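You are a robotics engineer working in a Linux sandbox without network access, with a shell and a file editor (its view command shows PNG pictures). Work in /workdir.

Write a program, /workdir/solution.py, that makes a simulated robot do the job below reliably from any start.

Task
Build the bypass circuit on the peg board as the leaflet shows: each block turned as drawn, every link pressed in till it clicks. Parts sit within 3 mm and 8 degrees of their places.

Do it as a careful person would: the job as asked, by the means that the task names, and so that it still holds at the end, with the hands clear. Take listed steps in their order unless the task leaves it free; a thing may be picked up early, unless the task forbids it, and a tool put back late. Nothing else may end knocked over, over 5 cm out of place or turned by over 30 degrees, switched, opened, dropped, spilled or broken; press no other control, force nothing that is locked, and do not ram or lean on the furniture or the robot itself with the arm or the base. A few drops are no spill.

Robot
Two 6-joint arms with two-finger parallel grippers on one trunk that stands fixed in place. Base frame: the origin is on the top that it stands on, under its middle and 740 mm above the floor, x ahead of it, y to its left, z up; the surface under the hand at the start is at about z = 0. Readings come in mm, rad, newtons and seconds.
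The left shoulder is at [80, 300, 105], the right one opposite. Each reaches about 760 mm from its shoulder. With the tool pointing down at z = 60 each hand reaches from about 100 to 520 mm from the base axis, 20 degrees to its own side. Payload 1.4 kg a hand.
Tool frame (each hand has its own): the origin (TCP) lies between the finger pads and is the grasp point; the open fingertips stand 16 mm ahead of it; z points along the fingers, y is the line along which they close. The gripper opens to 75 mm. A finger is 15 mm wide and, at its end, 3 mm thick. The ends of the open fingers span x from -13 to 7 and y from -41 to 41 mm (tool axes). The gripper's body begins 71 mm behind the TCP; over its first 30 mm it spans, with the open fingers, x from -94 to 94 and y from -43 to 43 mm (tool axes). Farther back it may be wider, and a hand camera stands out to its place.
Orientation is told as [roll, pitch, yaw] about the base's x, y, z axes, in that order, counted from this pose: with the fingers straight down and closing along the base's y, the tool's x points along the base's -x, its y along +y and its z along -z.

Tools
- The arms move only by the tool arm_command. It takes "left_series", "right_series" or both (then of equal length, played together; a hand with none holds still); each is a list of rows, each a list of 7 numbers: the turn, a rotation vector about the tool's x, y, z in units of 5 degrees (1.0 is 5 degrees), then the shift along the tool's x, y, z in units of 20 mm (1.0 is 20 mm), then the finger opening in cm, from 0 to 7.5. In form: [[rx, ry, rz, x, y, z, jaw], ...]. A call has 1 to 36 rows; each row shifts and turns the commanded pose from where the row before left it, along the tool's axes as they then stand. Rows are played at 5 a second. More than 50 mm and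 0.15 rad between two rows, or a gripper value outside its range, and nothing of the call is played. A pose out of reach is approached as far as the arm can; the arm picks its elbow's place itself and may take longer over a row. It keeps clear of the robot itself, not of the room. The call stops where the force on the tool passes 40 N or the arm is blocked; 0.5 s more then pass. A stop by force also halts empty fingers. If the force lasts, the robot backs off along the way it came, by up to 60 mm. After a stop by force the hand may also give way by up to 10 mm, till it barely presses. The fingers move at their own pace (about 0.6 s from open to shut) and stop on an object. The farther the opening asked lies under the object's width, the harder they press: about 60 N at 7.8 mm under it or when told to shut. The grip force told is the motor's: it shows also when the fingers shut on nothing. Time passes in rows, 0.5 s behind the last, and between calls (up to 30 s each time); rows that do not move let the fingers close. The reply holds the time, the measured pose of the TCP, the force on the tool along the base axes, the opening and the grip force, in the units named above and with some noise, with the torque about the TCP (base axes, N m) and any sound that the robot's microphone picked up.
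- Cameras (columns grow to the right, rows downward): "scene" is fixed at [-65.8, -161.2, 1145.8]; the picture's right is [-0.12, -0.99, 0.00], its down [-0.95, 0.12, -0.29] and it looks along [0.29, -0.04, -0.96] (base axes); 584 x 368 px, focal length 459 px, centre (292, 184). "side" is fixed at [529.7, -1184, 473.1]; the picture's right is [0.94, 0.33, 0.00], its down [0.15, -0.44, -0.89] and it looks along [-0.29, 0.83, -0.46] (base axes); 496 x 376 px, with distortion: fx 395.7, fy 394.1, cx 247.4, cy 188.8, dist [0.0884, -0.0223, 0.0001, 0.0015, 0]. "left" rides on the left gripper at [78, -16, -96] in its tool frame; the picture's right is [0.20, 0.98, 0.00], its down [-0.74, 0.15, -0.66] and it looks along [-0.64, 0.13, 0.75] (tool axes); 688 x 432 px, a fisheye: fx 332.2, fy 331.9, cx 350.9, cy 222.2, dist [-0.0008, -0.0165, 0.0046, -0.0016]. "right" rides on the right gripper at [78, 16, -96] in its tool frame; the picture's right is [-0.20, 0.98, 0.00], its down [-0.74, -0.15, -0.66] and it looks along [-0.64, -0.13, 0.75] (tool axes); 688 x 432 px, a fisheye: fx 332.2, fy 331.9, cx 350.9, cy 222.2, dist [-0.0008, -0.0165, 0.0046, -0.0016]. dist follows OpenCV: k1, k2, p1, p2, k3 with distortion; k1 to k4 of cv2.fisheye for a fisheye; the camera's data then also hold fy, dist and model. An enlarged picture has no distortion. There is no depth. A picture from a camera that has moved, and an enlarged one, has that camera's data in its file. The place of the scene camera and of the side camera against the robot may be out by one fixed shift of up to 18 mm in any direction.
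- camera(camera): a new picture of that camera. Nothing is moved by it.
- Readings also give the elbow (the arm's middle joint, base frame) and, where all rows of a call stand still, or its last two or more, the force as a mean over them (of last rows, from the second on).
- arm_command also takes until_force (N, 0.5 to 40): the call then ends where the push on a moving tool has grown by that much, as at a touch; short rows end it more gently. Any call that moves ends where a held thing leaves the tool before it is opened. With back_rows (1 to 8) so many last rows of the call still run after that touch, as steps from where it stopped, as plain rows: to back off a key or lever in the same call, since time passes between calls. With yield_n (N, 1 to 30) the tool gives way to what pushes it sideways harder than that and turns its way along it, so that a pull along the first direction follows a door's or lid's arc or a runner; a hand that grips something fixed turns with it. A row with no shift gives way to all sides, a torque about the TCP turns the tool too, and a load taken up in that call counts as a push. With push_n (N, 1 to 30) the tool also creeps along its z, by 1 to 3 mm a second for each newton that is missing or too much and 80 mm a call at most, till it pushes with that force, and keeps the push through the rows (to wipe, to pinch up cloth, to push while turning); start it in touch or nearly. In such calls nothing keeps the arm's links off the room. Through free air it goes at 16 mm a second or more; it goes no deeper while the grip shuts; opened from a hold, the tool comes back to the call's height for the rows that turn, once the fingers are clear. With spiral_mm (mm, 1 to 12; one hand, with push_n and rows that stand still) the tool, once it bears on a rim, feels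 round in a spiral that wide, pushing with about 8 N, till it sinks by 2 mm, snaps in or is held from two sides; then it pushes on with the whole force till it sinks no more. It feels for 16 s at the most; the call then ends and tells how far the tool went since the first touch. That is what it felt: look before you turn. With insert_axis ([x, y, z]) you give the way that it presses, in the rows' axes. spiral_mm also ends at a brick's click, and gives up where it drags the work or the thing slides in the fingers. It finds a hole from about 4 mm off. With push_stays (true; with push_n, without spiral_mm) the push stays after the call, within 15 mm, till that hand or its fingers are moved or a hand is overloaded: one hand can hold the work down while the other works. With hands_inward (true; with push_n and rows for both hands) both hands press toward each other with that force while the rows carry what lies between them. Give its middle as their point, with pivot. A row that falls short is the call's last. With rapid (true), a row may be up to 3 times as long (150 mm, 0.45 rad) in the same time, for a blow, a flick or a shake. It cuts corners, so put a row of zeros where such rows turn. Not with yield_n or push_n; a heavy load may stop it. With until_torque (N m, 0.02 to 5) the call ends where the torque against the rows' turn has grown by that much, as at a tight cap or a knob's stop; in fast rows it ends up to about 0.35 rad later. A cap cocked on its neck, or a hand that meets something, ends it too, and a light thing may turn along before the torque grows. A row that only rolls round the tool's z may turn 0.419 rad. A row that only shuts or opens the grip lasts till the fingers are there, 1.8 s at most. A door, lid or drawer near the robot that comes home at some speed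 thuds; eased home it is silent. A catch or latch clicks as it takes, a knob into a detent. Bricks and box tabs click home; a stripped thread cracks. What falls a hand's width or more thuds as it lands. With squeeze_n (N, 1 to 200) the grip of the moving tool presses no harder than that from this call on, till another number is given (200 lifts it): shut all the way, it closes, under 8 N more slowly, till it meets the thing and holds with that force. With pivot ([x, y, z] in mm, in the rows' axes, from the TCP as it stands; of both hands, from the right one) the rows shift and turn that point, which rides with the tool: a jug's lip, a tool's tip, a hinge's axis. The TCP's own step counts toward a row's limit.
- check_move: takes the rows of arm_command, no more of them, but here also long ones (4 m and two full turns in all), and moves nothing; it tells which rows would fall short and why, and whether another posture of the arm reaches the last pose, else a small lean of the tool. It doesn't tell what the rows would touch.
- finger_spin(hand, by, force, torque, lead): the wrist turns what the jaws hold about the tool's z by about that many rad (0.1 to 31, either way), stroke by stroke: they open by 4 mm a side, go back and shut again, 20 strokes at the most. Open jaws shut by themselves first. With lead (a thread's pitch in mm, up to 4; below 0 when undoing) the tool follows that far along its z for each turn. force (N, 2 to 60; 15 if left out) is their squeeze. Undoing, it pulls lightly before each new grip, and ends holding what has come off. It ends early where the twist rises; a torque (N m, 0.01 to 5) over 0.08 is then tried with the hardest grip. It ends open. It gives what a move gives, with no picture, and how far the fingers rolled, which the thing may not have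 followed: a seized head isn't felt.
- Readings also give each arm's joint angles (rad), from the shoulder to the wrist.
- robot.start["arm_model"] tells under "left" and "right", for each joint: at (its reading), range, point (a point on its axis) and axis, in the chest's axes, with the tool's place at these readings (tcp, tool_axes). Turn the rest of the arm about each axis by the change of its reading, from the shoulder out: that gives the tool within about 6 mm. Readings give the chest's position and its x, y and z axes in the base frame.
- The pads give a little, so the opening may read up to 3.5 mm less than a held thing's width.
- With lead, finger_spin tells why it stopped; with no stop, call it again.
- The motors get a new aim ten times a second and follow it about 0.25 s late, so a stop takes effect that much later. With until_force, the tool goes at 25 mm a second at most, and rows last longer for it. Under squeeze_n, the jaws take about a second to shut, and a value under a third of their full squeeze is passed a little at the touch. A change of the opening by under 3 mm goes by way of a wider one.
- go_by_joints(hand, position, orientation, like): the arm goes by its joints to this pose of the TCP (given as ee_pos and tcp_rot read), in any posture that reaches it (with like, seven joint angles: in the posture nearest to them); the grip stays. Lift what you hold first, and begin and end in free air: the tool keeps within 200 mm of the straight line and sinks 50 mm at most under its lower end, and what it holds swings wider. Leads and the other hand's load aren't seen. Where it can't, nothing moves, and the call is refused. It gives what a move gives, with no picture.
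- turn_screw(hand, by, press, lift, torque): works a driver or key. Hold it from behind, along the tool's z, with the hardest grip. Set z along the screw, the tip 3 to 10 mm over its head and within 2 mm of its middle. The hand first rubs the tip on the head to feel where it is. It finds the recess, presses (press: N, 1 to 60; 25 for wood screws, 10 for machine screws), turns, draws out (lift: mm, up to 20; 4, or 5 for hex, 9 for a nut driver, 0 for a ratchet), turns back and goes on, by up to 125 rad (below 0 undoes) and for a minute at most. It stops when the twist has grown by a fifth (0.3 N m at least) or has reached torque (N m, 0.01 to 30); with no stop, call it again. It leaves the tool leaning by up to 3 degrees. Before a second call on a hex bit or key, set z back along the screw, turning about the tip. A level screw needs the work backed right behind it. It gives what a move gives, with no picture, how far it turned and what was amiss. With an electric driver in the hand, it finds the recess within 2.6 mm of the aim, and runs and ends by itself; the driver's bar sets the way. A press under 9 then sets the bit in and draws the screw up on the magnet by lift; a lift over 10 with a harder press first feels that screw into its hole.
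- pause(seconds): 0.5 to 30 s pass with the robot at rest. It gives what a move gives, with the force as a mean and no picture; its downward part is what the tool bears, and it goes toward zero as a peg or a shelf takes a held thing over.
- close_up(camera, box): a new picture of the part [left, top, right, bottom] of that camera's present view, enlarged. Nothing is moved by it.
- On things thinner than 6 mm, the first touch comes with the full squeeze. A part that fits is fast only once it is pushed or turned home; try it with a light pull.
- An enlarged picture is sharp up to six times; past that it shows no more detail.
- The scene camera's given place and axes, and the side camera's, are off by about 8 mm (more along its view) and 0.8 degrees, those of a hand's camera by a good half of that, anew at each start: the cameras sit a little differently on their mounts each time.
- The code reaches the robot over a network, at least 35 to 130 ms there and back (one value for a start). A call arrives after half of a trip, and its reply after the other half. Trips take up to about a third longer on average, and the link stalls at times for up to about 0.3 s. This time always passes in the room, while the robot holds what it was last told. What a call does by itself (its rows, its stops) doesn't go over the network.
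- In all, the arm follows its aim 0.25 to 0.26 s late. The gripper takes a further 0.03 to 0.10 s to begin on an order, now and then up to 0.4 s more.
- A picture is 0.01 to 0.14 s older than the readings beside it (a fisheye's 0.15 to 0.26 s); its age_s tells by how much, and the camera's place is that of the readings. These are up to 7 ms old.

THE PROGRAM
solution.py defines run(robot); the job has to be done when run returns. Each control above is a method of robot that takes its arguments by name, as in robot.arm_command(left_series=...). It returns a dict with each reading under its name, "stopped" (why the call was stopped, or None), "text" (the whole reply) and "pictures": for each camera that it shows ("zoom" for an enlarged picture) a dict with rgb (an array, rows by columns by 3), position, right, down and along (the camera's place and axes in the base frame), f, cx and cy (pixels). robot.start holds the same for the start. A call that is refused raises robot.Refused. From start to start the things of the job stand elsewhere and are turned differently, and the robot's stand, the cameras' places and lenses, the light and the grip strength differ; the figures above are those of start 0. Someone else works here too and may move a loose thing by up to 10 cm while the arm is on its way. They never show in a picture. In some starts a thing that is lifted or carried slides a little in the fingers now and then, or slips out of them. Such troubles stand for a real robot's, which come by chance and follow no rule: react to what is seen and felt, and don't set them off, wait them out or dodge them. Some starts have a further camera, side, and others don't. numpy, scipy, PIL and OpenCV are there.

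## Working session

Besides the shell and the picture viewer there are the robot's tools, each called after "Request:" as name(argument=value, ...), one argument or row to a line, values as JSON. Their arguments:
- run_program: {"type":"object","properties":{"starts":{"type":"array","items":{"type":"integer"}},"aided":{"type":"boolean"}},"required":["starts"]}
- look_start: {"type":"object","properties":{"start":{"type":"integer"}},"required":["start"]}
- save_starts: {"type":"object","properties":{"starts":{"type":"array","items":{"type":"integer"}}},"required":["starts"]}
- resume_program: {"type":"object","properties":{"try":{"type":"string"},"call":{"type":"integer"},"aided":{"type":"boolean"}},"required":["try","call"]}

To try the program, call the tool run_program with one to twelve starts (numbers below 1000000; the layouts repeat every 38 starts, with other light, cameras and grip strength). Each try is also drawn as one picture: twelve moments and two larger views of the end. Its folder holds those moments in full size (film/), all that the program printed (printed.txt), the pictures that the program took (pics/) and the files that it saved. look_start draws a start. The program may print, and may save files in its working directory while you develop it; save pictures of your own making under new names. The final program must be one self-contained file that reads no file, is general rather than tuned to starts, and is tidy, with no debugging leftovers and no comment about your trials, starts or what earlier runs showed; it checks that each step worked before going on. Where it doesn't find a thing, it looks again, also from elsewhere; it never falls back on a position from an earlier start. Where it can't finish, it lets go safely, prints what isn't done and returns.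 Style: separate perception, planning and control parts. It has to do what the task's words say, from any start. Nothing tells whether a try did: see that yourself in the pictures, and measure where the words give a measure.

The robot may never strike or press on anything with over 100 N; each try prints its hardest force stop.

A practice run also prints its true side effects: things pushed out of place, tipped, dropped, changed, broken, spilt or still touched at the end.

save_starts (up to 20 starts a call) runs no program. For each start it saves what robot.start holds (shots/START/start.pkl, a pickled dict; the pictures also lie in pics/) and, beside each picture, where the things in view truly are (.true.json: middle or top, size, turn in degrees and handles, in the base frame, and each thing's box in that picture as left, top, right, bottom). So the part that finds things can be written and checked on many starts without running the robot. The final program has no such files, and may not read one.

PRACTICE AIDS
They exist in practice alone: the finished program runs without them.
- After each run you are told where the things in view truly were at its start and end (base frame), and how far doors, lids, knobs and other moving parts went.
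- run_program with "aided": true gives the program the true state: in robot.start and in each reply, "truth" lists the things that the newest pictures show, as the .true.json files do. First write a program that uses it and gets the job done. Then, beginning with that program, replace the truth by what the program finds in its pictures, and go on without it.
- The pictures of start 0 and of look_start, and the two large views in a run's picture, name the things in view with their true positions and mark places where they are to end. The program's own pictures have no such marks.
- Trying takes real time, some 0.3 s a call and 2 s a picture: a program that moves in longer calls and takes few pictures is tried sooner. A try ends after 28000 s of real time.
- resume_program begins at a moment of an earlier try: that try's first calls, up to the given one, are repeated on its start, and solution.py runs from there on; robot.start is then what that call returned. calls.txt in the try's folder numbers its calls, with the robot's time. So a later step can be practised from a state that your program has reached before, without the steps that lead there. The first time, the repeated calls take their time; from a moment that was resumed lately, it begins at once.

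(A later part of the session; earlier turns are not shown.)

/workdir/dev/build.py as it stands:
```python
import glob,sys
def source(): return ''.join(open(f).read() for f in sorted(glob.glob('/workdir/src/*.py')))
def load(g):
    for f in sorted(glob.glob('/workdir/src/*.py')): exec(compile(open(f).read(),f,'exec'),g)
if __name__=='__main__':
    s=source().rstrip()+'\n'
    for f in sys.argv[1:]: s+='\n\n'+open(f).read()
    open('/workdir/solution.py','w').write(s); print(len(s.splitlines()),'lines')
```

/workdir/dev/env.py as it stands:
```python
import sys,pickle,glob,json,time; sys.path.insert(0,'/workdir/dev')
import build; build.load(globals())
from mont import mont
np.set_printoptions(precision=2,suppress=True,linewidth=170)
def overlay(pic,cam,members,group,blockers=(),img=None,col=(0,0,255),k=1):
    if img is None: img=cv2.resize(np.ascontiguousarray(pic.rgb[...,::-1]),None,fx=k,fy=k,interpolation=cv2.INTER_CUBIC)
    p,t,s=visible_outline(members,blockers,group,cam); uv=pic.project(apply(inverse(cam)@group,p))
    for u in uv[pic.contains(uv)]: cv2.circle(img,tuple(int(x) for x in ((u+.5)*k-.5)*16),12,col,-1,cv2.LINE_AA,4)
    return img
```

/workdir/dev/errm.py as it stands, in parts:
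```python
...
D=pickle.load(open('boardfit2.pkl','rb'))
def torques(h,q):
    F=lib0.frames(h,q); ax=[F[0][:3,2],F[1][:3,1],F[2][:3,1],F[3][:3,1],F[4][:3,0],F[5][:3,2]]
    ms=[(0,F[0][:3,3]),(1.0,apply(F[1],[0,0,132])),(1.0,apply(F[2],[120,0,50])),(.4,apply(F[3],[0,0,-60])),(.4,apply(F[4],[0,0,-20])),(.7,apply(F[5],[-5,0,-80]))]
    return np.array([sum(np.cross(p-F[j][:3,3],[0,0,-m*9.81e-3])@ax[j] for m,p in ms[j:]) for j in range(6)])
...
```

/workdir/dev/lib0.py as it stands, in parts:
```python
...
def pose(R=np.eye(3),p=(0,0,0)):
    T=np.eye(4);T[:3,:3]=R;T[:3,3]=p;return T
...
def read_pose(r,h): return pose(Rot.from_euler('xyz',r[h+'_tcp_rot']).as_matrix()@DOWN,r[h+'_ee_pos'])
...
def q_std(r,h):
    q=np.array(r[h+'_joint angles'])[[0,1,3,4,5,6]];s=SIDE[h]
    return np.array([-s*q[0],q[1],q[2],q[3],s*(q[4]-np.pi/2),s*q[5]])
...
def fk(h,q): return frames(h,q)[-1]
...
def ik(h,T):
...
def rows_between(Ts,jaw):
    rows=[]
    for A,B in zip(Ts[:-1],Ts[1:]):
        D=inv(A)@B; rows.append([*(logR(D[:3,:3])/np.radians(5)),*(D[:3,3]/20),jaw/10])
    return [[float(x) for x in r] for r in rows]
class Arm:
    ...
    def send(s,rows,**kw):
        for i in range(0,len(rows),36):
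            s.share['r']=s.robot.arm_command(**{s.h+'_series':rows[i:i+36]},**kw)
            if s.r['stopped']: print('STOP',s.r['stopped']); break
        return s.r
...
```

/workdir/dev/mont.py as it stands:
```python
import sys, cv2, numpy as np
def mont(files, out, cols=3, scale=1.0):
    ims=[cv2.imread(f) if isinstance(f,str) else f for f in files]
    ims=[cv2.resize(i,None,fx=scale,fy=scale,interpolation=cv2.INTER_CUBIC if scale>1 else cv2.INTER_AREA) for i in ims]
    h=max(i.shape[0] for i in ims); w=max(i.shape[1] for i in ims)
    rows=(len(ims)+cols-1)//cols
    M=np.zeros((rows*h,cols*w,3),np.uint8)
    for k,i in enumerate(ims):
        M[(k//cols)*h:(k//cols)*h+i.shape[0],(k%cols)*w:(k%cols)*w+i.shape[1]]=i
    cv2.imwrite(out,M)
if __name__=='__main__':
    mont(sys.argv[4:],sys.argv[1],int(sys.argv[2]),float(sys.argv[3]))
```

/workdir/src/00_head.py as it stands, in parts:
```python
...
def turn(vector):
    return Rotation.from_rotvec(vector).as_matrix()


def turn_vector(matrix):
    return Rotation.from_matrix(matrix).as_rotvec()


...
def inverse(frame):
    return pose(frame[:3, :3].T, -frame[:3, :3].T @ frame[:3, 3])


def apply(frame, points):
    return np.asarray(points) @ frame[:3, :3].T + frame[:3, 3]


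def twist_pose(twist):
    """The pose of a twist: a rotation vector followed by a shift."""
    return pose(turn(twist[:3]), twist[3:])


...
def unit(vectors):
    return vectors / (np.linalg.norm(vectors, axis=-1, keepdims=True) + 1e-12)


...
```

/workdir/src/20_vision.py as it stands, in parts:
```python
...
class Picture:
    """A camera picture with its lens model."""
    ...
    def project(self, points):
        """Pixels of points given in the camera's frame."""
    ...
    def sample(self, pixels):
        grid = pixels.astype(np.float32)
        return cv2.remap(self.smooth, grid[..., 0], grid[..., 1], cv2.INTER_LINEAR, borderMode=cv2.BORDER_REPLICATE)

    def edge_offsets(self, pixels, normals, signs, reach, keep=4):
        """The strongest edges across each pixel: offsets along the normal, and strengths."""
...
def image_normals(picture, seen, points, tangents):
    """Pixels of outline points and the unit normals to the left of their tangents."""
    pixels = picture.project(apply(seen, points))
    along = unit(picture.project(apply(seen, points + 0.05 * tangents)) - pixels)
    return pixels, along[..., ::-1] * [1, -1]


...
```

View /workdir/dev/m1.png

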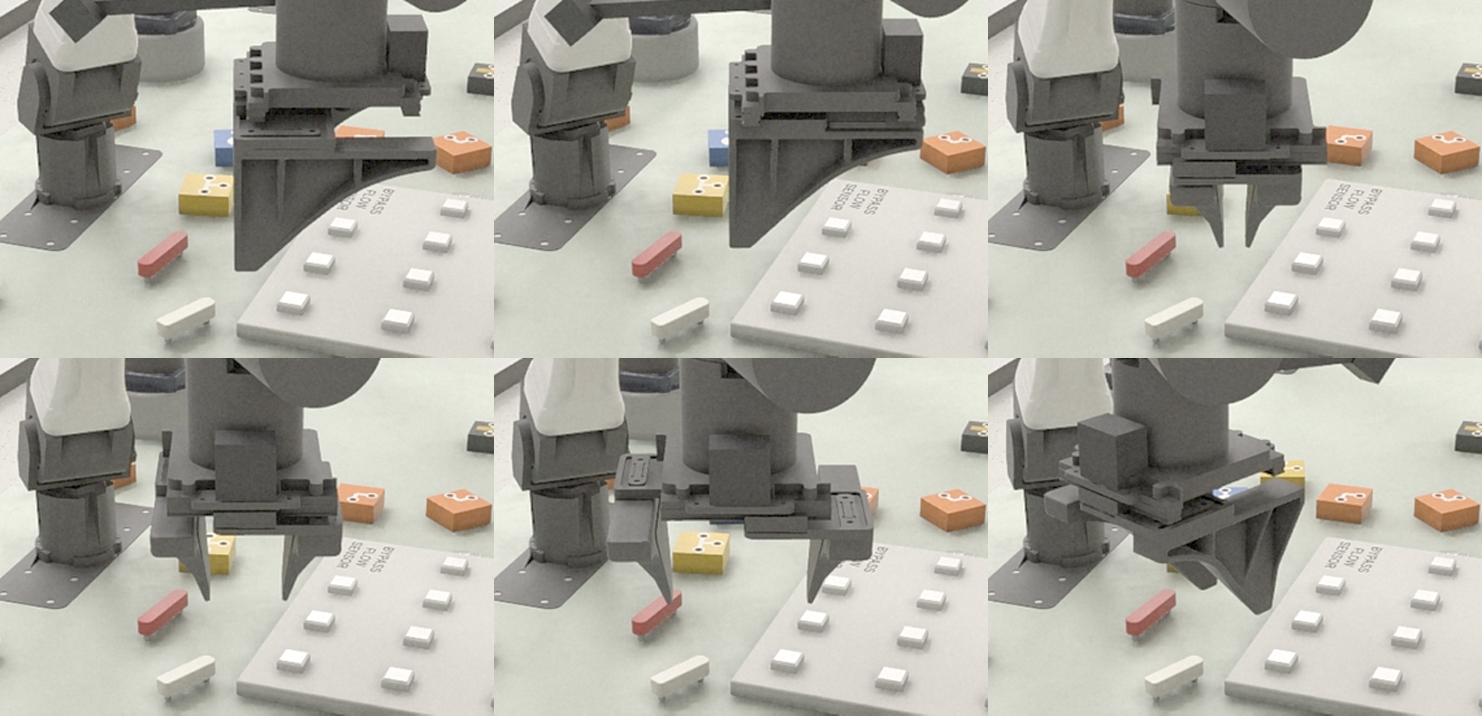

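View /workdir/dev/m2.png

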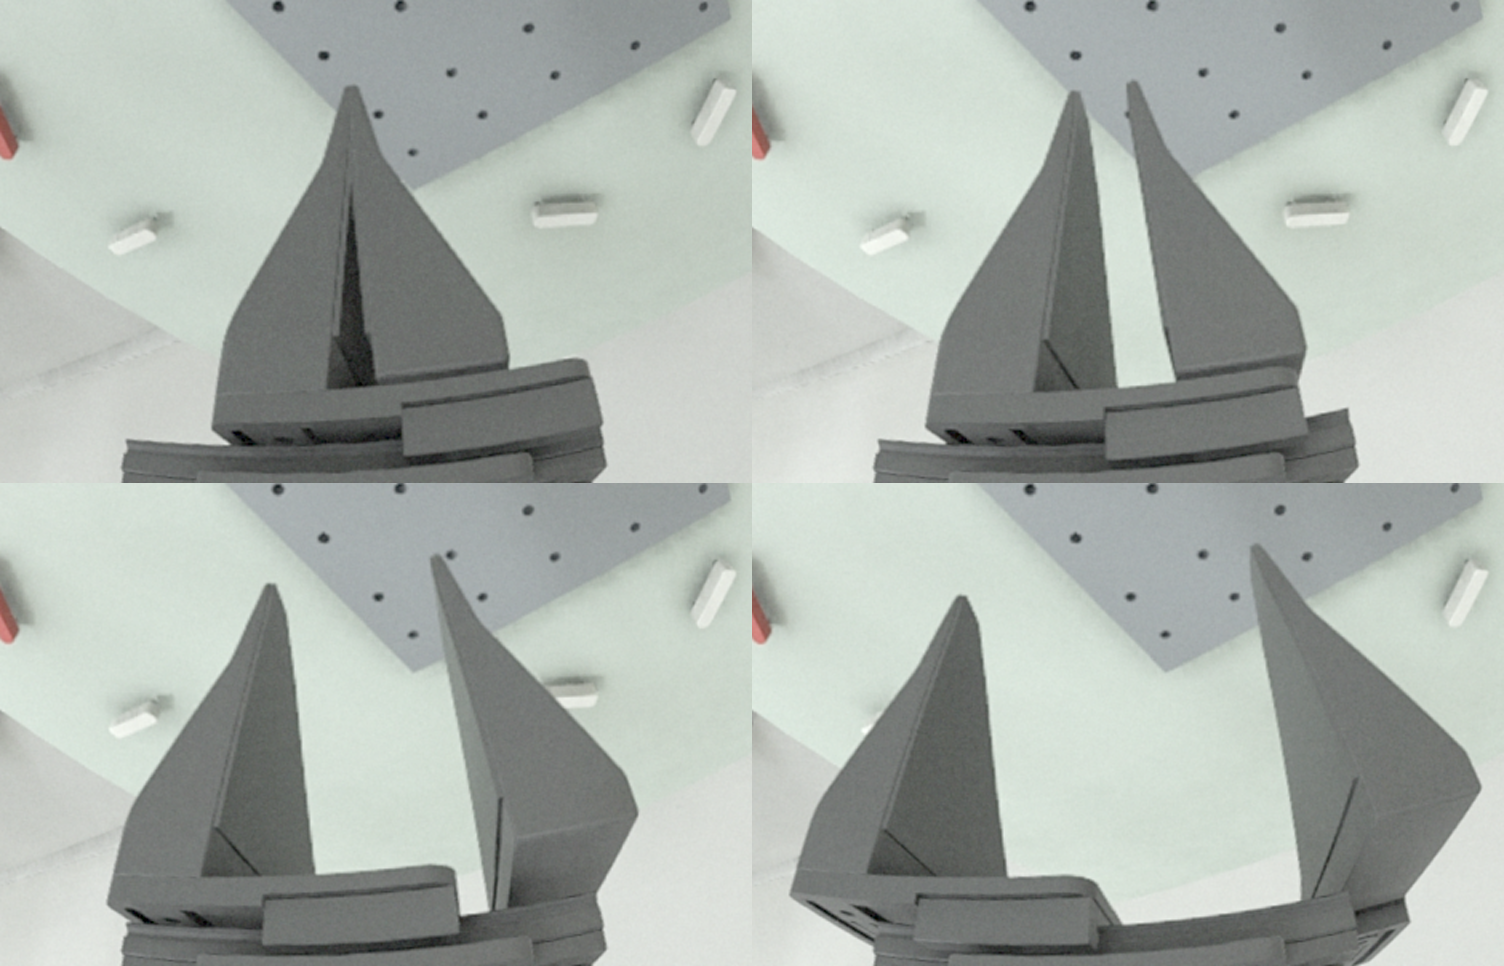

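```bash
cd /workdir/dev; cat > t.py <<'E'
from env import *
import lib0
ims=[]
for n in range(0,20,3):
    d=pickle.load(open(f'/workdir/shots/{n}/start.pkl','rb'))
    o=[]
    for h in ('left','right'):
        c=d['pictures'][h]; p=Picture(c); T=inverse(lib0.read_pose(d,h))@p.told
        o+=[T[:3,3],T[:3,2],round(c['f'],1),round(c['cx'],1),round(c['cy'],1),d[h+'_grip_width']]
    print(n,*o)
print(d['pictures']['left'].keys())
log=pickle.load(open(f'/workdir/runs/008_start0/log.pkl','rb'))
for h,r,c,T in log[:6]:
    T=inverse(lib0.read_pose(r,h))@Picture(c).told; print(T[:3,3],T[:3,2],c.get('age_s'))
print(r)
E
python3 t.py
```

```text
0 [ 78.458 -16.238 -95.74 ] [-0.643  0.135  0.754] 332.2 350.9 222.2 74.9 [ 78.853  16.241 -97.128] [-0.644 -0.131  0.754] 332.2 350.9 222.2 74.9
3 [ 78.311 -16.097 -94.94 ] [-0.643  0.132  0.754] 332.2 350.9 222.2 74.9 [ 79.156  16.158 -97.056] [-0.643 -0.133  0.754] 332.2 350.9 222.2 74.9
6 [ 78.145 -16.502 -95.289] [-0.643  0.133  0.755] 332.2 350.9 222.2 75.0 [ 78.101  15.688 -97.499] [-0.642 -0.134  0.755] 332.2 350.9 222.2 75.0
9 [ 78.375 -16.337 -95.177] [-0.644  0.135  0.753] 332.2 350.9 222.2 74.9 [ 78.159  15.568 -97.571] [-0.643 -0.133  0.754] 332.2 350.9 222.2 74.9
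12 [ 77.991 -16.85  -95.358] [-0.642  0.135  0.754] 332.2 350.9 222.2 75.0 [ 77.966  16.276 -97.794] [-0.643 -0.132  0.755] 332.2 350.9 222.2 75.0
15 [ 78.299 -16.473 -95.864] [-0.642  0.133  0.755] 332.2 350.9 222.2 75.0 [ 77.856  16.526 -97.591] [-0.641 -0.134  0.755] 332.2 350.9 222.2 75.0
18 [ 78.405 -16.282 -95.478] [-0.643  0.134  0.754] 332.2 350.9 222.2 75.0 [ 77.858  16.752 -97.29 ] [-0.642 -0.133  0.755] 332.2 350.9 222.2 75.0
dict_keys(['position', 'right', 'down', 'along', 'f', 'cx', 'cy', 'fy', 'dist', 'model', 'age_s', 'rgb'])
[ 78.04   15.637 -97.276] [-0.642 -0.132  0.755] 0.214
[ 78.729  16.486 -97.366] [-0.643 -0.131  0.755] 0.213
[ 78.637  16.229 -97.319] [-0.644 -0.132  0.754] 0.214
[ 78.695  16.494 -97.148] [-0.644 -0.131  0.754] 0.193
[ 78.578  16.449 -97.213] [-0.643 -0.132  0.754] 0.222
[ 78.709  16.186 -97.341] [-0.643 -0.132  0.755] 0.22
{'stopped': None, 'clock': 34.8, 'left_ee_pos': [75.5, 494.4, 175.0], 'left_tcp_rot': [0.005, -0.101, 1.487], 'left_ft_force': [-0.3, -1.5, 0.4], 'left_mean force': [-0.27, -0.14, -0.3], 'left_torque': [-0.01, -0.01, 0.01], 'left_grip_width': 74.9, 'left_grasp_force': 0.1, 'left_joint angles': [-1.487, -0.197, 0.0, 1.791, 1.447, 1.576, 0.0], 'left_elbow': [57.0, 269.1, 363.8], 'right_ee_pos': [371.3, -291.1, 113.9], 'right_tcp_rot': [0.12, -0.082, -1.129], 'right_ft_force': [0.7, 1.1, 0.6], 'right_mean force': [-0.09, -0.33, 0.45], 'right_torque': [0.02, -0.03, 0.02], 'right_grip_width': 74.9, 'right_grasp_force': 0.1, 'right_joint angles': [-0.087, 0.094, 0.0, 1.766, 1.136, 1.581, 1.037], 'right_elbow': [105.1, -303.9, 367.7], 'chest position': [0.1, 0.1, 105.1], 'chest axes': [[1.0, 0.0, 0.0], [0.0, 1.0, 0.0], [0.0, 0.0, 1.0]], 'pictures': {}}
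```

```bash
cd /workdir/dev; cat > fing0.py <<'E'
from env import *
import lib0
def nominal(h):
    s=-1 if h=='left' else 1
    Rm=np.mean([(inverse(lib0.read_pose(d,h))@Picture(d['pictures'][h]).told)[:3,:3] for d in S],0); u,_,v=np.linalg.svd(Rm)
    return pose(u@v,(78.2,16.2*s,-96.4))
S=[pickle.load(open(f'/workdir/shots/{n}/start.pkl','rb')) for n in range(20)]
N={h:nominal(h) for h in ('left','right')}
if __name__=='__main__':
    print(N)
    # rectify every picture onto the plane x=7 and onto the inner planes
    Y,Z=np.meshgrid(np.arange(20,75,.1),np.arange(25,-60,-.1)); X2,Z2=np.meshgrid(np.arange(-70,15,.1),np.arange(25,-60,-.1))
    out=[]
    for h in N:
      for s in (-1,1):
        a=0;b=0
        for d in S:
            p=Picture(d['pictures'][h]); f=lambda P:(p.sample(p.project(apply(inverse(N[h]),P))).mean(-1)<100)*255./20
            a=a+f(np.stack([7+0*Y,s*Y,Z],-1)); b=b+f(np.stack([X2,s*37.5+0*X2,Z2],-1))
        im=cv2.cvtColor(np.hstack([a,b]).astype('u1'),cv2.COLOR_GRAY2BGR); im[50::100]=(0,0,255); im[:,0:550:100]=(0,0,255); im[:,550::100]=(0,255,0); out.append(im)
    mont(out,'m1.png',2,.5)
E
python3 fing0.py
```

```text
{'left': array([[  0.203,  -0.739,  -0.643,  78.2  ],
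       [  0.979,   0.153,   0.133, -16.2  ],
       [ -0.   ,  -0.657,   0.754, -96.4  ],
       [  0.   ,   0.   ,   0.   ,   1.   ]]), 'right': array([[ -0.203,  -0.739,  -0.643,  78.2  ],
       [  0.979,  -0.153,  -0.133,  16.2  ],
       [  0.   ,  -0.656,   0.754, -96.4  ],
       [  0.   ,   0.   ,   0.   ,   1.   ]])}
```

View /workdir/dev/m1.png

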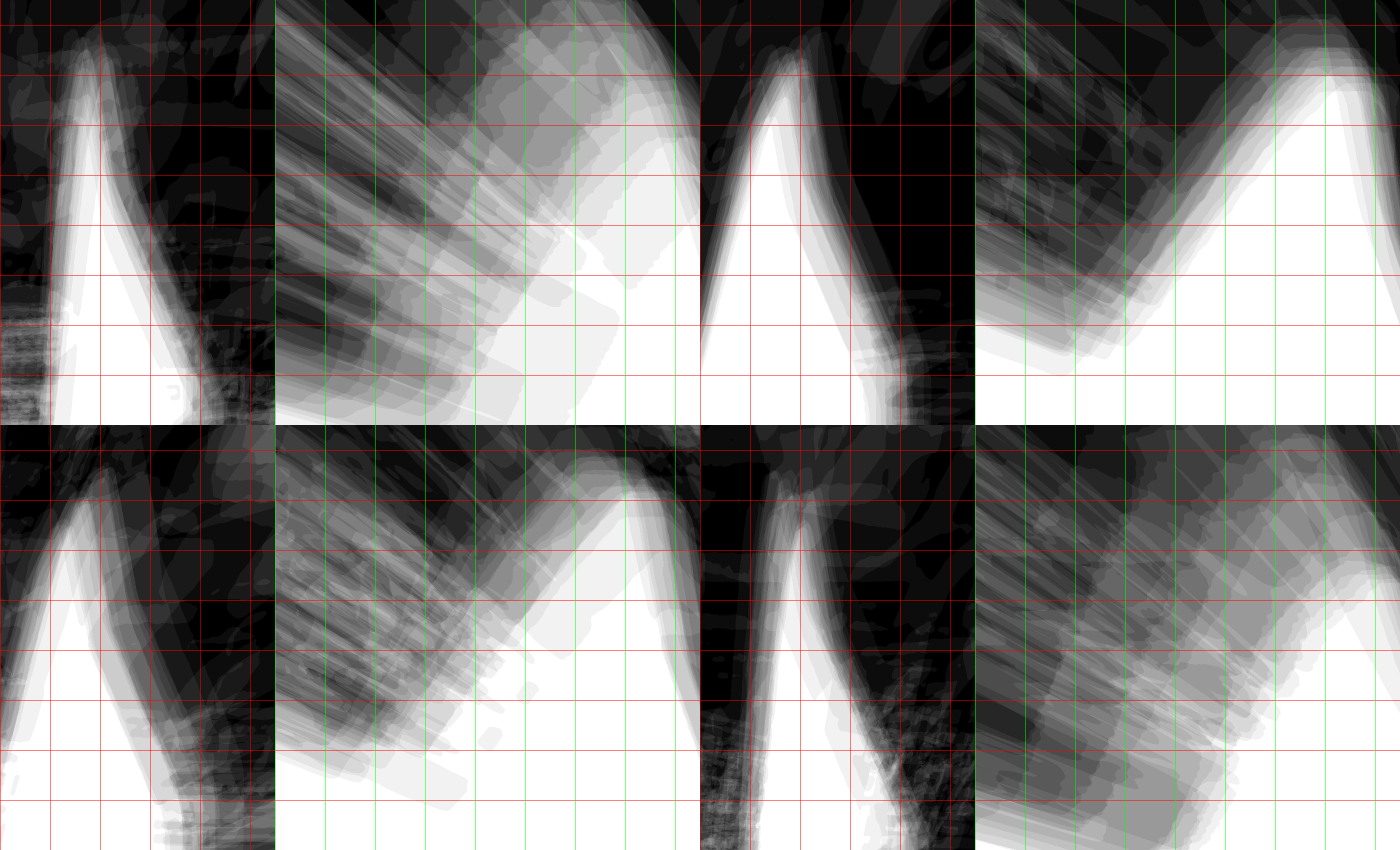

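```bash
cd /workdir/dev; cat > fing1.py <<'E'
from fing0 import *
log=pickle.load(open('/workdir/runs/004_start0/log.pkl','rb'))
print(open('/workdir/runs/004_start0/printed.txt').read()[:900])
data=[[Picture(d['pictures'][h]),h,74.95,2*n+(h=='right')] for n,d in enumerate(S) for h in N]
data+=[[Picture(l['pictures']['right']),'right',w,1] for l,w in zip(log[7:],(12,20,30,40,55,75))]
V=np.array([(7,0.2,16),(7,2,16),(7,6.5,-10),(7,22,-42),(7,23.5,-50),(-3,0,16),(-45,1.5,-34),(7,2,-45)],float); V0=V.copy()
def segs(w,s,cam):
    inner=s*cam[1]<w/2-2
    e=[(0,1,3),(1,2,14),(2,3,20),(3,4,5)]
    if inner: e+=[(6,5,30)]+([(5,0,3)] if w/2-s*cam[1]>15 else [])
    elif s*cam[1]>w/2+4: e+=[(7,0,30)]
    return e
def pts(w,cam):
    P=[];T=[];Wt=[];Sg=[]
    for s in (-1,1):
        for a,b,n in segs(w,s,cam):
            for t in np.linspace(.15,.85,n) if n<6 else np.linspace(.06,.94,n):
                p=V[a]*(1-t)+V[b]*t; P.append((p+[0,w/2,0])*[1,s,1]); T.append(unit(V[b]-V[a])*[1,s,1]*s); k=np.zeros(len(V)); k[a]=1-t;k[b]=t; Wt.append(k); Sg.append(s)
    return map(np.array,(P,T,Wt,Sg))
M=[N['right' if k%2 else 'left'].copy() for k in range(40)]
def measure(pic,cam,w,reach):
    P,T,Wt,Sg=pts(w,cam[:3,3]); seen=inverse(cam); px,n=image_normals(pic,seen,P,T)
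    mo=np.stack([np.sum((pic.project(apply(seen,P+.01*a))-px)*n,1)/.01 for a in np.eye(3)],1)
    o,st=pic.edge_offsets(px,n,np.ones(len(P))*SIGN,int(reach*2+2)); wt=np.clip(st/15,0,1)*np.exp(-.5*(o/reach)**2); k=wt.argmax(1)
    return P,Wt,Sg,mo,o[np.arange(len(o)),k],wt.max(1),px
SIGN=1
if np.mean(measure(data[0][0],M[0],75,6)[5])<.3: SIGN=-1
print('sign',SIGN)
for it,reach in enumerate([10,8,6,5,4,3,3,2,2,1.5,1.5,1,1,1,1,1]):
    nv=V.size; n=nv+240; A=np.zeros((n,n)); b=np.zeros(n); rr=[]
    for pic,h,w,k in data:
        P,Wt,Sg,mo,o,wt,px=measure(pic,M[k],w,reach); J=np.zeros((len(P),n))
        J[:,:nv]=(Wt[:,:,None]*(mo*np.stack([1+0*Sg,Sg,1+0*Sg],1))[:,None]).reshape(len(P),-1)
        J[:,nv+6*k:nv+6*k+6]=np.hstack([np.cross(P-M[k][:3,3],mo),mo]); wt=wt/(max(.5,reach/2)**2*3)
        A+=J.T@(J*wt[:,None]); b+=J.T@(wt*o); rr.append(np.sqrt((wt*o*o).sum()/wt.sum()))
    sv=np.full(V.shape,3.0 if it>2 else .3); sv[0,2]=sv[1,2]=sv[5,2]=.5; sv[[4,6,7],2]=.01
    A[:nv,:nv]+=np.diag(1/sv.ravel()**2); b[:nv]-=(V-V0).ravel()/sv.ravel()**2
    for k in range(40):
        Nn=N['right' if k%2 else 'left']; e=np.r_[turn_vector(Nn[:3,:3]@M[k][:3,:3].T),Nn[:3,3]-M[k][:3,3]]; s=np.array([.008]*3+[3]*3); i=slice(nv+6*k,nv+6*k+6)
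        A[i,i]+=np.diag(1/s**2); b[i]-=e/s**2
    x=np.linalg.solve(A,b); V+=x[:nv].reshape(V.shape)
    for k in range(40): M[k]=pose(turn(-x[nv+6*k:nv+6*k+3])@M[k][:3,:3],M[k][:3,3]-x[nv+6*k+3:nv+6*k+6])
print(np.round(rr,2)); print(V)
E_=np.array([np.r_[turn_vector(M[k][:3,:3]@N['right' if k%2 else 'left'][:3,:3].T)/DEG,M[k][:3,3]-N['right' if k%2 else 'left'][:3,3]] for k in range(40)])
print('left',E_[::2].mean(0),E_[::2].std(0)); print('right',E_[1::2].mean(0),E_[1::2].std(0)); print(E_[[1,15,14]]); print(np.round(np.linalg.norm(E_[:,3:],axis=1),1))
C=np.linalg.inv(A); print(np.sqrt(np.diag(C))[:nv].reshape(V.shape)); print(np.sqrt(np.diag(C))[nv+12:nv+18])
ims=[]
for pic,h,w,k in [data[i] for i in (4,9,40,44)]:
    im=cv2.resize(pic.rgb[...,::-1].copy(),None,fx=2,fy=2,interpolation=cv2.INTER_CUBIC)
    for u in measure(pic,M[k],w,1)[-1]: cv2.circle(im,tuple(int(x) for x in ((u+.5)*2-.5)*16),16,(0,0,255),-1,cv2.LINE_AA,4)
    ims.append(im[300:800,260:1240])
mont(ims,'m1.png',2,.8)
E
python3 fing1.py
```

```text
[ 300.  -559.4  141.1] [-0.716  0.401  1.276  1.463 -0.003  1.045] 74.9
[ 299.4 -560.8  139.6] [-0.719  0.408  1.274  1.463 -0.002  1.045] 11.8
[ 300.3 -560.4  139. ] [-0.873  0.503  1.138  1.504  0.004 -0.374] 11.8
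[ 300.3 -559.7  141.9] [-0.871  0.496  1.136  1.506  0.002 -0.375] 39.8
[ 300.3 -559.7  139.3] [-0.871  0.496  1.145  1.499  0.002 -0.374] 74.9
[ 301.2 -559.4  140.3] [-0.932  0.394  1.29   1.456 -0.    -1.098] 39.8
0.0
12.0
19.9
30.0
40.1
55.0
74.9
taken dict_keys(['stopped', 'text', 'taken', 'pictures'])

sign 1
[0.21 0.2  0.18 0.2  0.22 0.21 0.25 0.25 0.21 0.22 0.21 0.23 0.22 0.23 0.21 0.23 0.21 0.23 0.19 0.2  0.22 0.24 0.22 0.22 0.19 0.39 0.21 0.24 0.2  0.26 0.21
 0.43 0.2  0.26 0.24 0.2  0.2  0.2  0.24 0.2  0.35 0.32 0.24 0.23 0.2  0.2 ]
[[  5.726  -0.236  15.607]
 [  5.995   2.688  16.374]
 [  6.052   7.579 -11.011]
 [  6.208  22.123 -46.153]
 [  3.571  25.907 -50.   ]
 [ -6.879  -0.318  14.517]
 [-50.333   2.147 -34.   ]
 [  5.026   2.544 -45.   ]]
left [-0.05   0.04   0.019  0.431 -0.204  0.852] [0.298 0.247 0.217 3.2   2.45  4.386]
right [-0.107  0.071 -0.067  0.501 -0.549  1.644] [0.339 0.31  0.28  3.31  2.501 3.581]
[[-0.355 -0.589 -0.139  3.286 -0.947  1.983]
 [-0.43   0.173 -0.285  2.488 -3.914  5.492]
 [-0.688 -0.262  0.268 -0.09   1.488  6.277]]
[ 4.7  4.   2.7  2.4  2.7  5.1  1.2  7.4 11.1  6.1  8.1  7.4  2.6  6.2  6.5  7.2  2.   3.   6.8  6.3  3.8  2.8  7.   5.8  5.8  3.3  8.1  7.   6.8  9.7  3.9
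  3.1  5.3  5.9  4.7  5.4  7.6  7.6  8.4  2.2]
[[0.482 0.073 0.299]
 [0.47  0.066 0.28 ]
 [0.452 0.067 0.312]
 [0.456 0.193 0.427]
 [0.559 0.404 0.01 ]
 [0.496 0.062 0.293]
 [0.561 0.065 0.01 ]
 [1.924 0.106 0.01 ]]
[0.002 0.003 0.003 0.487 0.542 0.386]
```

View /workdir/dev/m1.png

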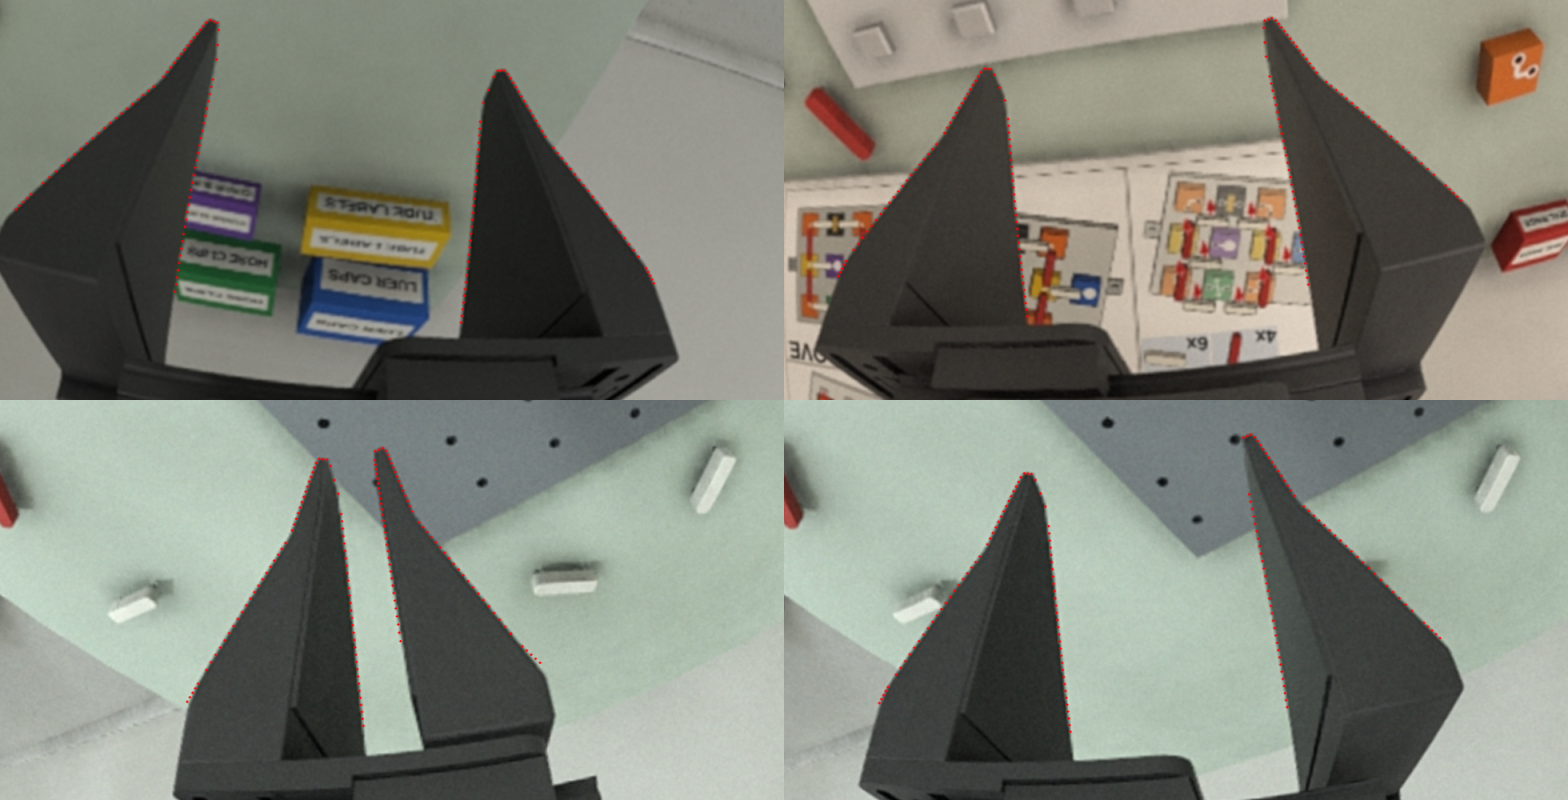

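```bash
cd /workdir/dev
cat > sag.py <<'E'
from errm import *
for key,ds in D.items():
    h=key[1]
    rel=[np.eye(4)]
    for a,b in zip(ds[:-1],ds[1:]): rel.append(rel[-1]@inverse(a['tool'])@b['tg'])
    Q=np.array([lib0.ik(h,d['tool']) for d in ds]); print('ik-read',np.abs(Q-np.array([d['q'] for d in ds])).max(0)); TQ=np.array([torques(h,q) for q in Q])
    def diff(x):
        return np.array([lib0.ik(h,ds[0]['tool']@twist_pose(x)@r) for r in rel])
    def res(x,show=False):
        C=diff(x); E=(C-Q)[1:]; Sg=np.sign(C[1:]-Q[:-1]); out=[]
        for j in range(6):
            A=np.stack([TQ[1:,j],Sg[:,j],Sg[:,j]*abs(TQ[1:,j])],1) if j in(1,2,3) else np.stack([Sg[:,j]],1); big=abs(C[1:,j]-C[:-1,j])>.03
            c=np.linalg.lstsq(A[big],E[big,j],rcond=None)[0]; out.append((E[:,j]-A@c)*big)
            if show: print(j,c/DEG,'rms',np.std(out[-1][big])/DEG,'raw',E[:,j].mean()/DEG,E[:,j].std()/DEG,'tau',TQ[:,j].mean().round(2))
        return np.concatenate(out)
    s=least_squares(res,np.zeros(6),x_scale=[.01]*3+[3]*3); print(key,s.x); res(s.x,True)
E
python3 sag.py
```

```text
ik-read [0.002 0.003 0.003 0.002 0.003 0.003]
('0', 'right') [ 0.015 -0.009 -0.013  3.039  2.782  2.391]
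0 [0.055] rms 0.6657847368181914 raw 0.017330724233652454 0.6530615561992527 tau 0.0
1 [ 0.032 -0.098  0.035] rms 0.7302904731047345 raw 0.17209113069740106 0.7466558477338446 tau 5.03
2 [ 0.094  4.417 -0.871] rms 1.0716030124769471 raw 0.471694492718705 1.1147091372488929 tau 4.95
3 [0.62  0.341 1.342] rms 0.6783663263068911 raw -0.06003877735606155 0.8075118621202404 tau 0.01
4 [0.429] rms 0.2373172647951408 raw -0.003264531827934157 0.4466455739446556 tau -0.01
5 [0.551] rms 0.5969990724647137 raw 0.07324752442485473 0.8097654948961017 tau 0.0
ik-read [0.001 0.002 0.002 0.002 0.002 0.002]
('7', 'right') [-0.005 -0.005  0.011  0.387 -0.512 -0.071]
0 [0.009] rms 0.09028724029860036 raw -0.0004783412257731337 0.0912951325094075 tau 0.0
1 [-0.005 -0.024  0.037] rms 0.24682899872625802 raw -0.0557302621185626 0.3575974552832905 tau 7.89
2 [ 0.022 -4.93   1.028] rms 0.39160191492857416 raw 0.14743764207586008 0.41980255278494 tau 4.95
3 [3.278 0.301 3.932] rms 0.21203485247911205 raw -0.021876383302830225 0.4645700561324552 tau -0.0
4 [0.321] rms 0.131151011181039 raw -0.004904865029266922 0.31389241966563103 tau -0.01
5 [0.48] rms 0.13541153140099518 raw 0.01390998033309508 0.49795918343218765 tau -0.0
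ik-read [0.002 0.002 0.004 0.003 0.003 0.002]
('7', 'left') [-0.009 -0.003 -0.005 -0.67   2.3    0.748]
0 [0.] rms 0.179492769771857 raw -0.008209260443544739 0.1816780770304803 tau 0.0
1 [-0.006 -0.271  0.072] rms 0.18009893710757138 raw 0.031241057308977832 0.27025274469433763 tau 6.8
2 [ 0.044 -0.132  0.042] rms 0.2249035560868755 raw 0.22316779868544953 0.24774069655059938 tau 4.94
3 [0.397 0.208 0.807] rms 0.1403783912138552 raw -0.01322604708110506 0.3105124131341218 tau 0.0
4 [0.428] rms 0.13779609654615302 raw -0.03578926341340024 0.44060100254805634 tau 0.0
5 [0.522] rms 0.19684230787882187 raw 0.0062798962347302666 0.5549049506453612 tau 0.0
```

```bash
cd /workdir; cat > solution.py <<'E'
import sys; sys.path.insert(0,'/workdir/dev')
from lib0 import *
def run(robot):
    sh={'r':robot.start}; A=Arm(robot,'right',sh); h='right'; log=[]
    q=ik(h,A.T)
    def go(q1,n=1,still=0):
        nonlocal q
        Ts=[fk(h,q+(q1-q)*k/n) for k in range(n+1)]+[fk(h,q1)]*still
        r=A.send(rows_between(Ts,75)); q=np.array(q1); log.append((q.copy(),{k:v for k,v in r.items() if k!='text'}))
    for q0 in ([-0.3,0.1,1.7,1.3,0,0],[-0.3,0.7,0.9,1.3,0.1,0.8]):
        go(np.array(q0),20)
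        for d in [-2]+[.15]*10+[-.15]*10+[2,-.5,.5,-1,1]: go(q+np.radians(d))
        for k in range(4):
            r=robot.pause(seconds=0.5); log.append((q.copy(),{k:v for k,v in r.items() if k!='text'})); c=robot.camera(camera=h)['pictures'][h]
            print(r['right_ee_pos'],r['right_tcp_rot'],c['position'],c['along'],c['right'])
    pickle.dump(log,open('log.pkl','wb'))
E
```

```text
(no output)
```

Request:
run_program(
  starts=[7],
)

```text
start 7: the program ran to its end; ended at 61 s after 70 calls; force stops 0; side effects: none; picture: runs/010_start7/film.png
truly, at the start (base frame, mm): inlet block middle [151.0, 14.0, 9.0], turned -92.0 degrees; outlet block middle [332.0, 175.0, 9.0], turned -170.0 degrees; tee block middle [201.0, 474.0, 9.0], turned 42.0 degrees; tee block middle [535.0, 293.0, 9.0], turned -56.0 degrees; coil block middle [284.0, 251.0, 9.0], turned 98.0 degrees; sensor block middle [315.0, 379.0, 9.0], turned -53.0 degrees; elbow block middle [187.0, 220.0, 9.0], turned 7.0 degrees; elbow block middle [392.0, 299.0, 9.0], turned -83.0 degrees; elbow block middle [419.0, 162.0, 9.0], turned 13.0 degrees; elbow block middle [347.0, 477.0, 9.0], turned -147.0 degrees; short link middle [253.0, -158.0, 9.0], turned -143.0 degrees; short link middle [116.0, -96.0, 9.0], turned -31.0 degrees; short link middle [45.0, -141.0, 9.0], turned -77.0 degrees; short link middle [85.0, -46.0, 9.0], turned -176.0 degrees; short link middle [228.0, -397.0, 9.0], turned 20.0 degrees; short link middle [330.0, -434.0, 9.0], turned -111.0 degrees
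truly, at the end (base frame, mm): inlet block middle [151.0, 14.0, 9.0], turned -92.0 degrees; outlet block middle [332.0, 175.0, 9.0], turned -170.0 degrees; tee block middle [201.0, 474.0, 9.0], turned 42.0 degrees; tee block middle [535.0, 293.0, 9.0], turned -56.0 degrees; coil block middle [284.0, 251.0, 9.0], turned 98.0 degrees; sensor block middle [315.0, 379.0, 9.0], turned -53.0 degrees; elbow block middle [187.0, 220.0, 9.0], turned 7.0 degrees; elbow block middle [392.0, 299.0, 9.0], turned -83.0 degrees; elbow block middle [419.0, 162.0, 9.0], turned 13.0 degrees; elbow block middle [347.0, 477.0, 9.0], turned -147.0 degrees; short link middle [253.0, -158.0, 9.0], turned -143.0 degrees; short link middle [116.0, -96.0, 9.0], turned -31.0 degrees; short link middle [45.0, -141.0, 9.0], turned -77.0 degrees; short link middle [85.0, -46.0, 9.0], turned -176.0 degrees; short link middle [228.0, -397.0, 9.0], turned 20.0 degrees; short link middle [330.0, -434.0, 9.0], turned -111.0 degrees
[313.5, -380.3, 128.9] [-0.005, -0.051, -0.311] [ 239.8 -339.6  222.1] [ 0.605 -0.339 -0.72 ] [0.493 0.87  0.004]
[313.5, -380.3, 128.9] [-0.005, -0.051, -0.311] [ 239.8 -339.6  222.1] [ 0.605 -0.339 -0.72 ] [0.493 0.87  0.004]
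[313.5, -380.3, 128.9] [-0.005, -0.051, -0.311] [ 239.8 -339.6  222.1] [ 0.605 -0.339 -0.721] [0.493 0.87  0.004]
[313.5, -380.2, 128.8] [-0.003, -0.051, -0.311] [ 239.8 -339.6  222.1] [ 0.605 -0.339 -0.721] [0.493 0.87  0.004]
[500.3, -452.4, 119.4] [-0.119, -0.241, 0.52] [ 401.2 -477.6  192.6] [ 0.804  0.203 -0.559] [-0.287  0.956 -0.066]
[500.3, -452.4, 119.4] [-0.119, -0.241, 0.52] [ 401.2 -477.6  192.6] [ 0.804  0.203 -0.559] [-0.287  0.956 -0.065]
[500.3, -452.3, 119.4] [-0.119, -0.241, 0.52] [ 401.2 -477.6  192.6] [ 0.804  0.203 -0.559] [-0.287  0.956 -0.065]
[500.3, -452.3, 119.3] [-0.119, -0.241, 0.52] [ 401.3 -477.6  192.5] [ 0.804  0.203 -0.559] [-0.287  0.956 -0.065]
```

```bash
cd /workdir/dev; cat > t.py <<'E'
from lib0 import *
import matplotlib; matplotlib.use('Agg'); import matplotlib.pyplot as plt
log=pickle.load(open('/workdir/runs/010_start7/log.pkl','rb'))
C=np.degrees([l[0] for l in log]); Q=np.degrees([q_std(l[1],'right') for l in log]); Q2=np.degrees([ik('right',read_pose(l[1],'right')) for l in log])
f,a=plt.subplots(2,6,figsize=(16,6))
for k in range(2):
    s=slice(31*k,31*k+31)
    for j in range(6): a[k,j].plot(C[s,j]-C[s,j][0],'.-'); a[k,j].plot(Q[s,j]-C[s,j][0],'.-'); a[k,j].plot(Q2[s,j]-C[s,j][0],'.-'); a[k,j].grid()
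plt.tight_layout(); plt.savefig('m1.png',dpi=90)
print(np.array([l[1]['right_ft_force'] for l in log])[:27])
E
python3 t.py
```

```text
Traceback (most recent call last):
  File "/workdir/dev/t.py", line 2, in <module>
    import matplotlib; matplotlib.use('Agg'); import matplotlib.pyplot as plt
    ^^^^^^^^^^^^^^^^^
ModuleNotFoundError: No module named 'matplotlib'
```

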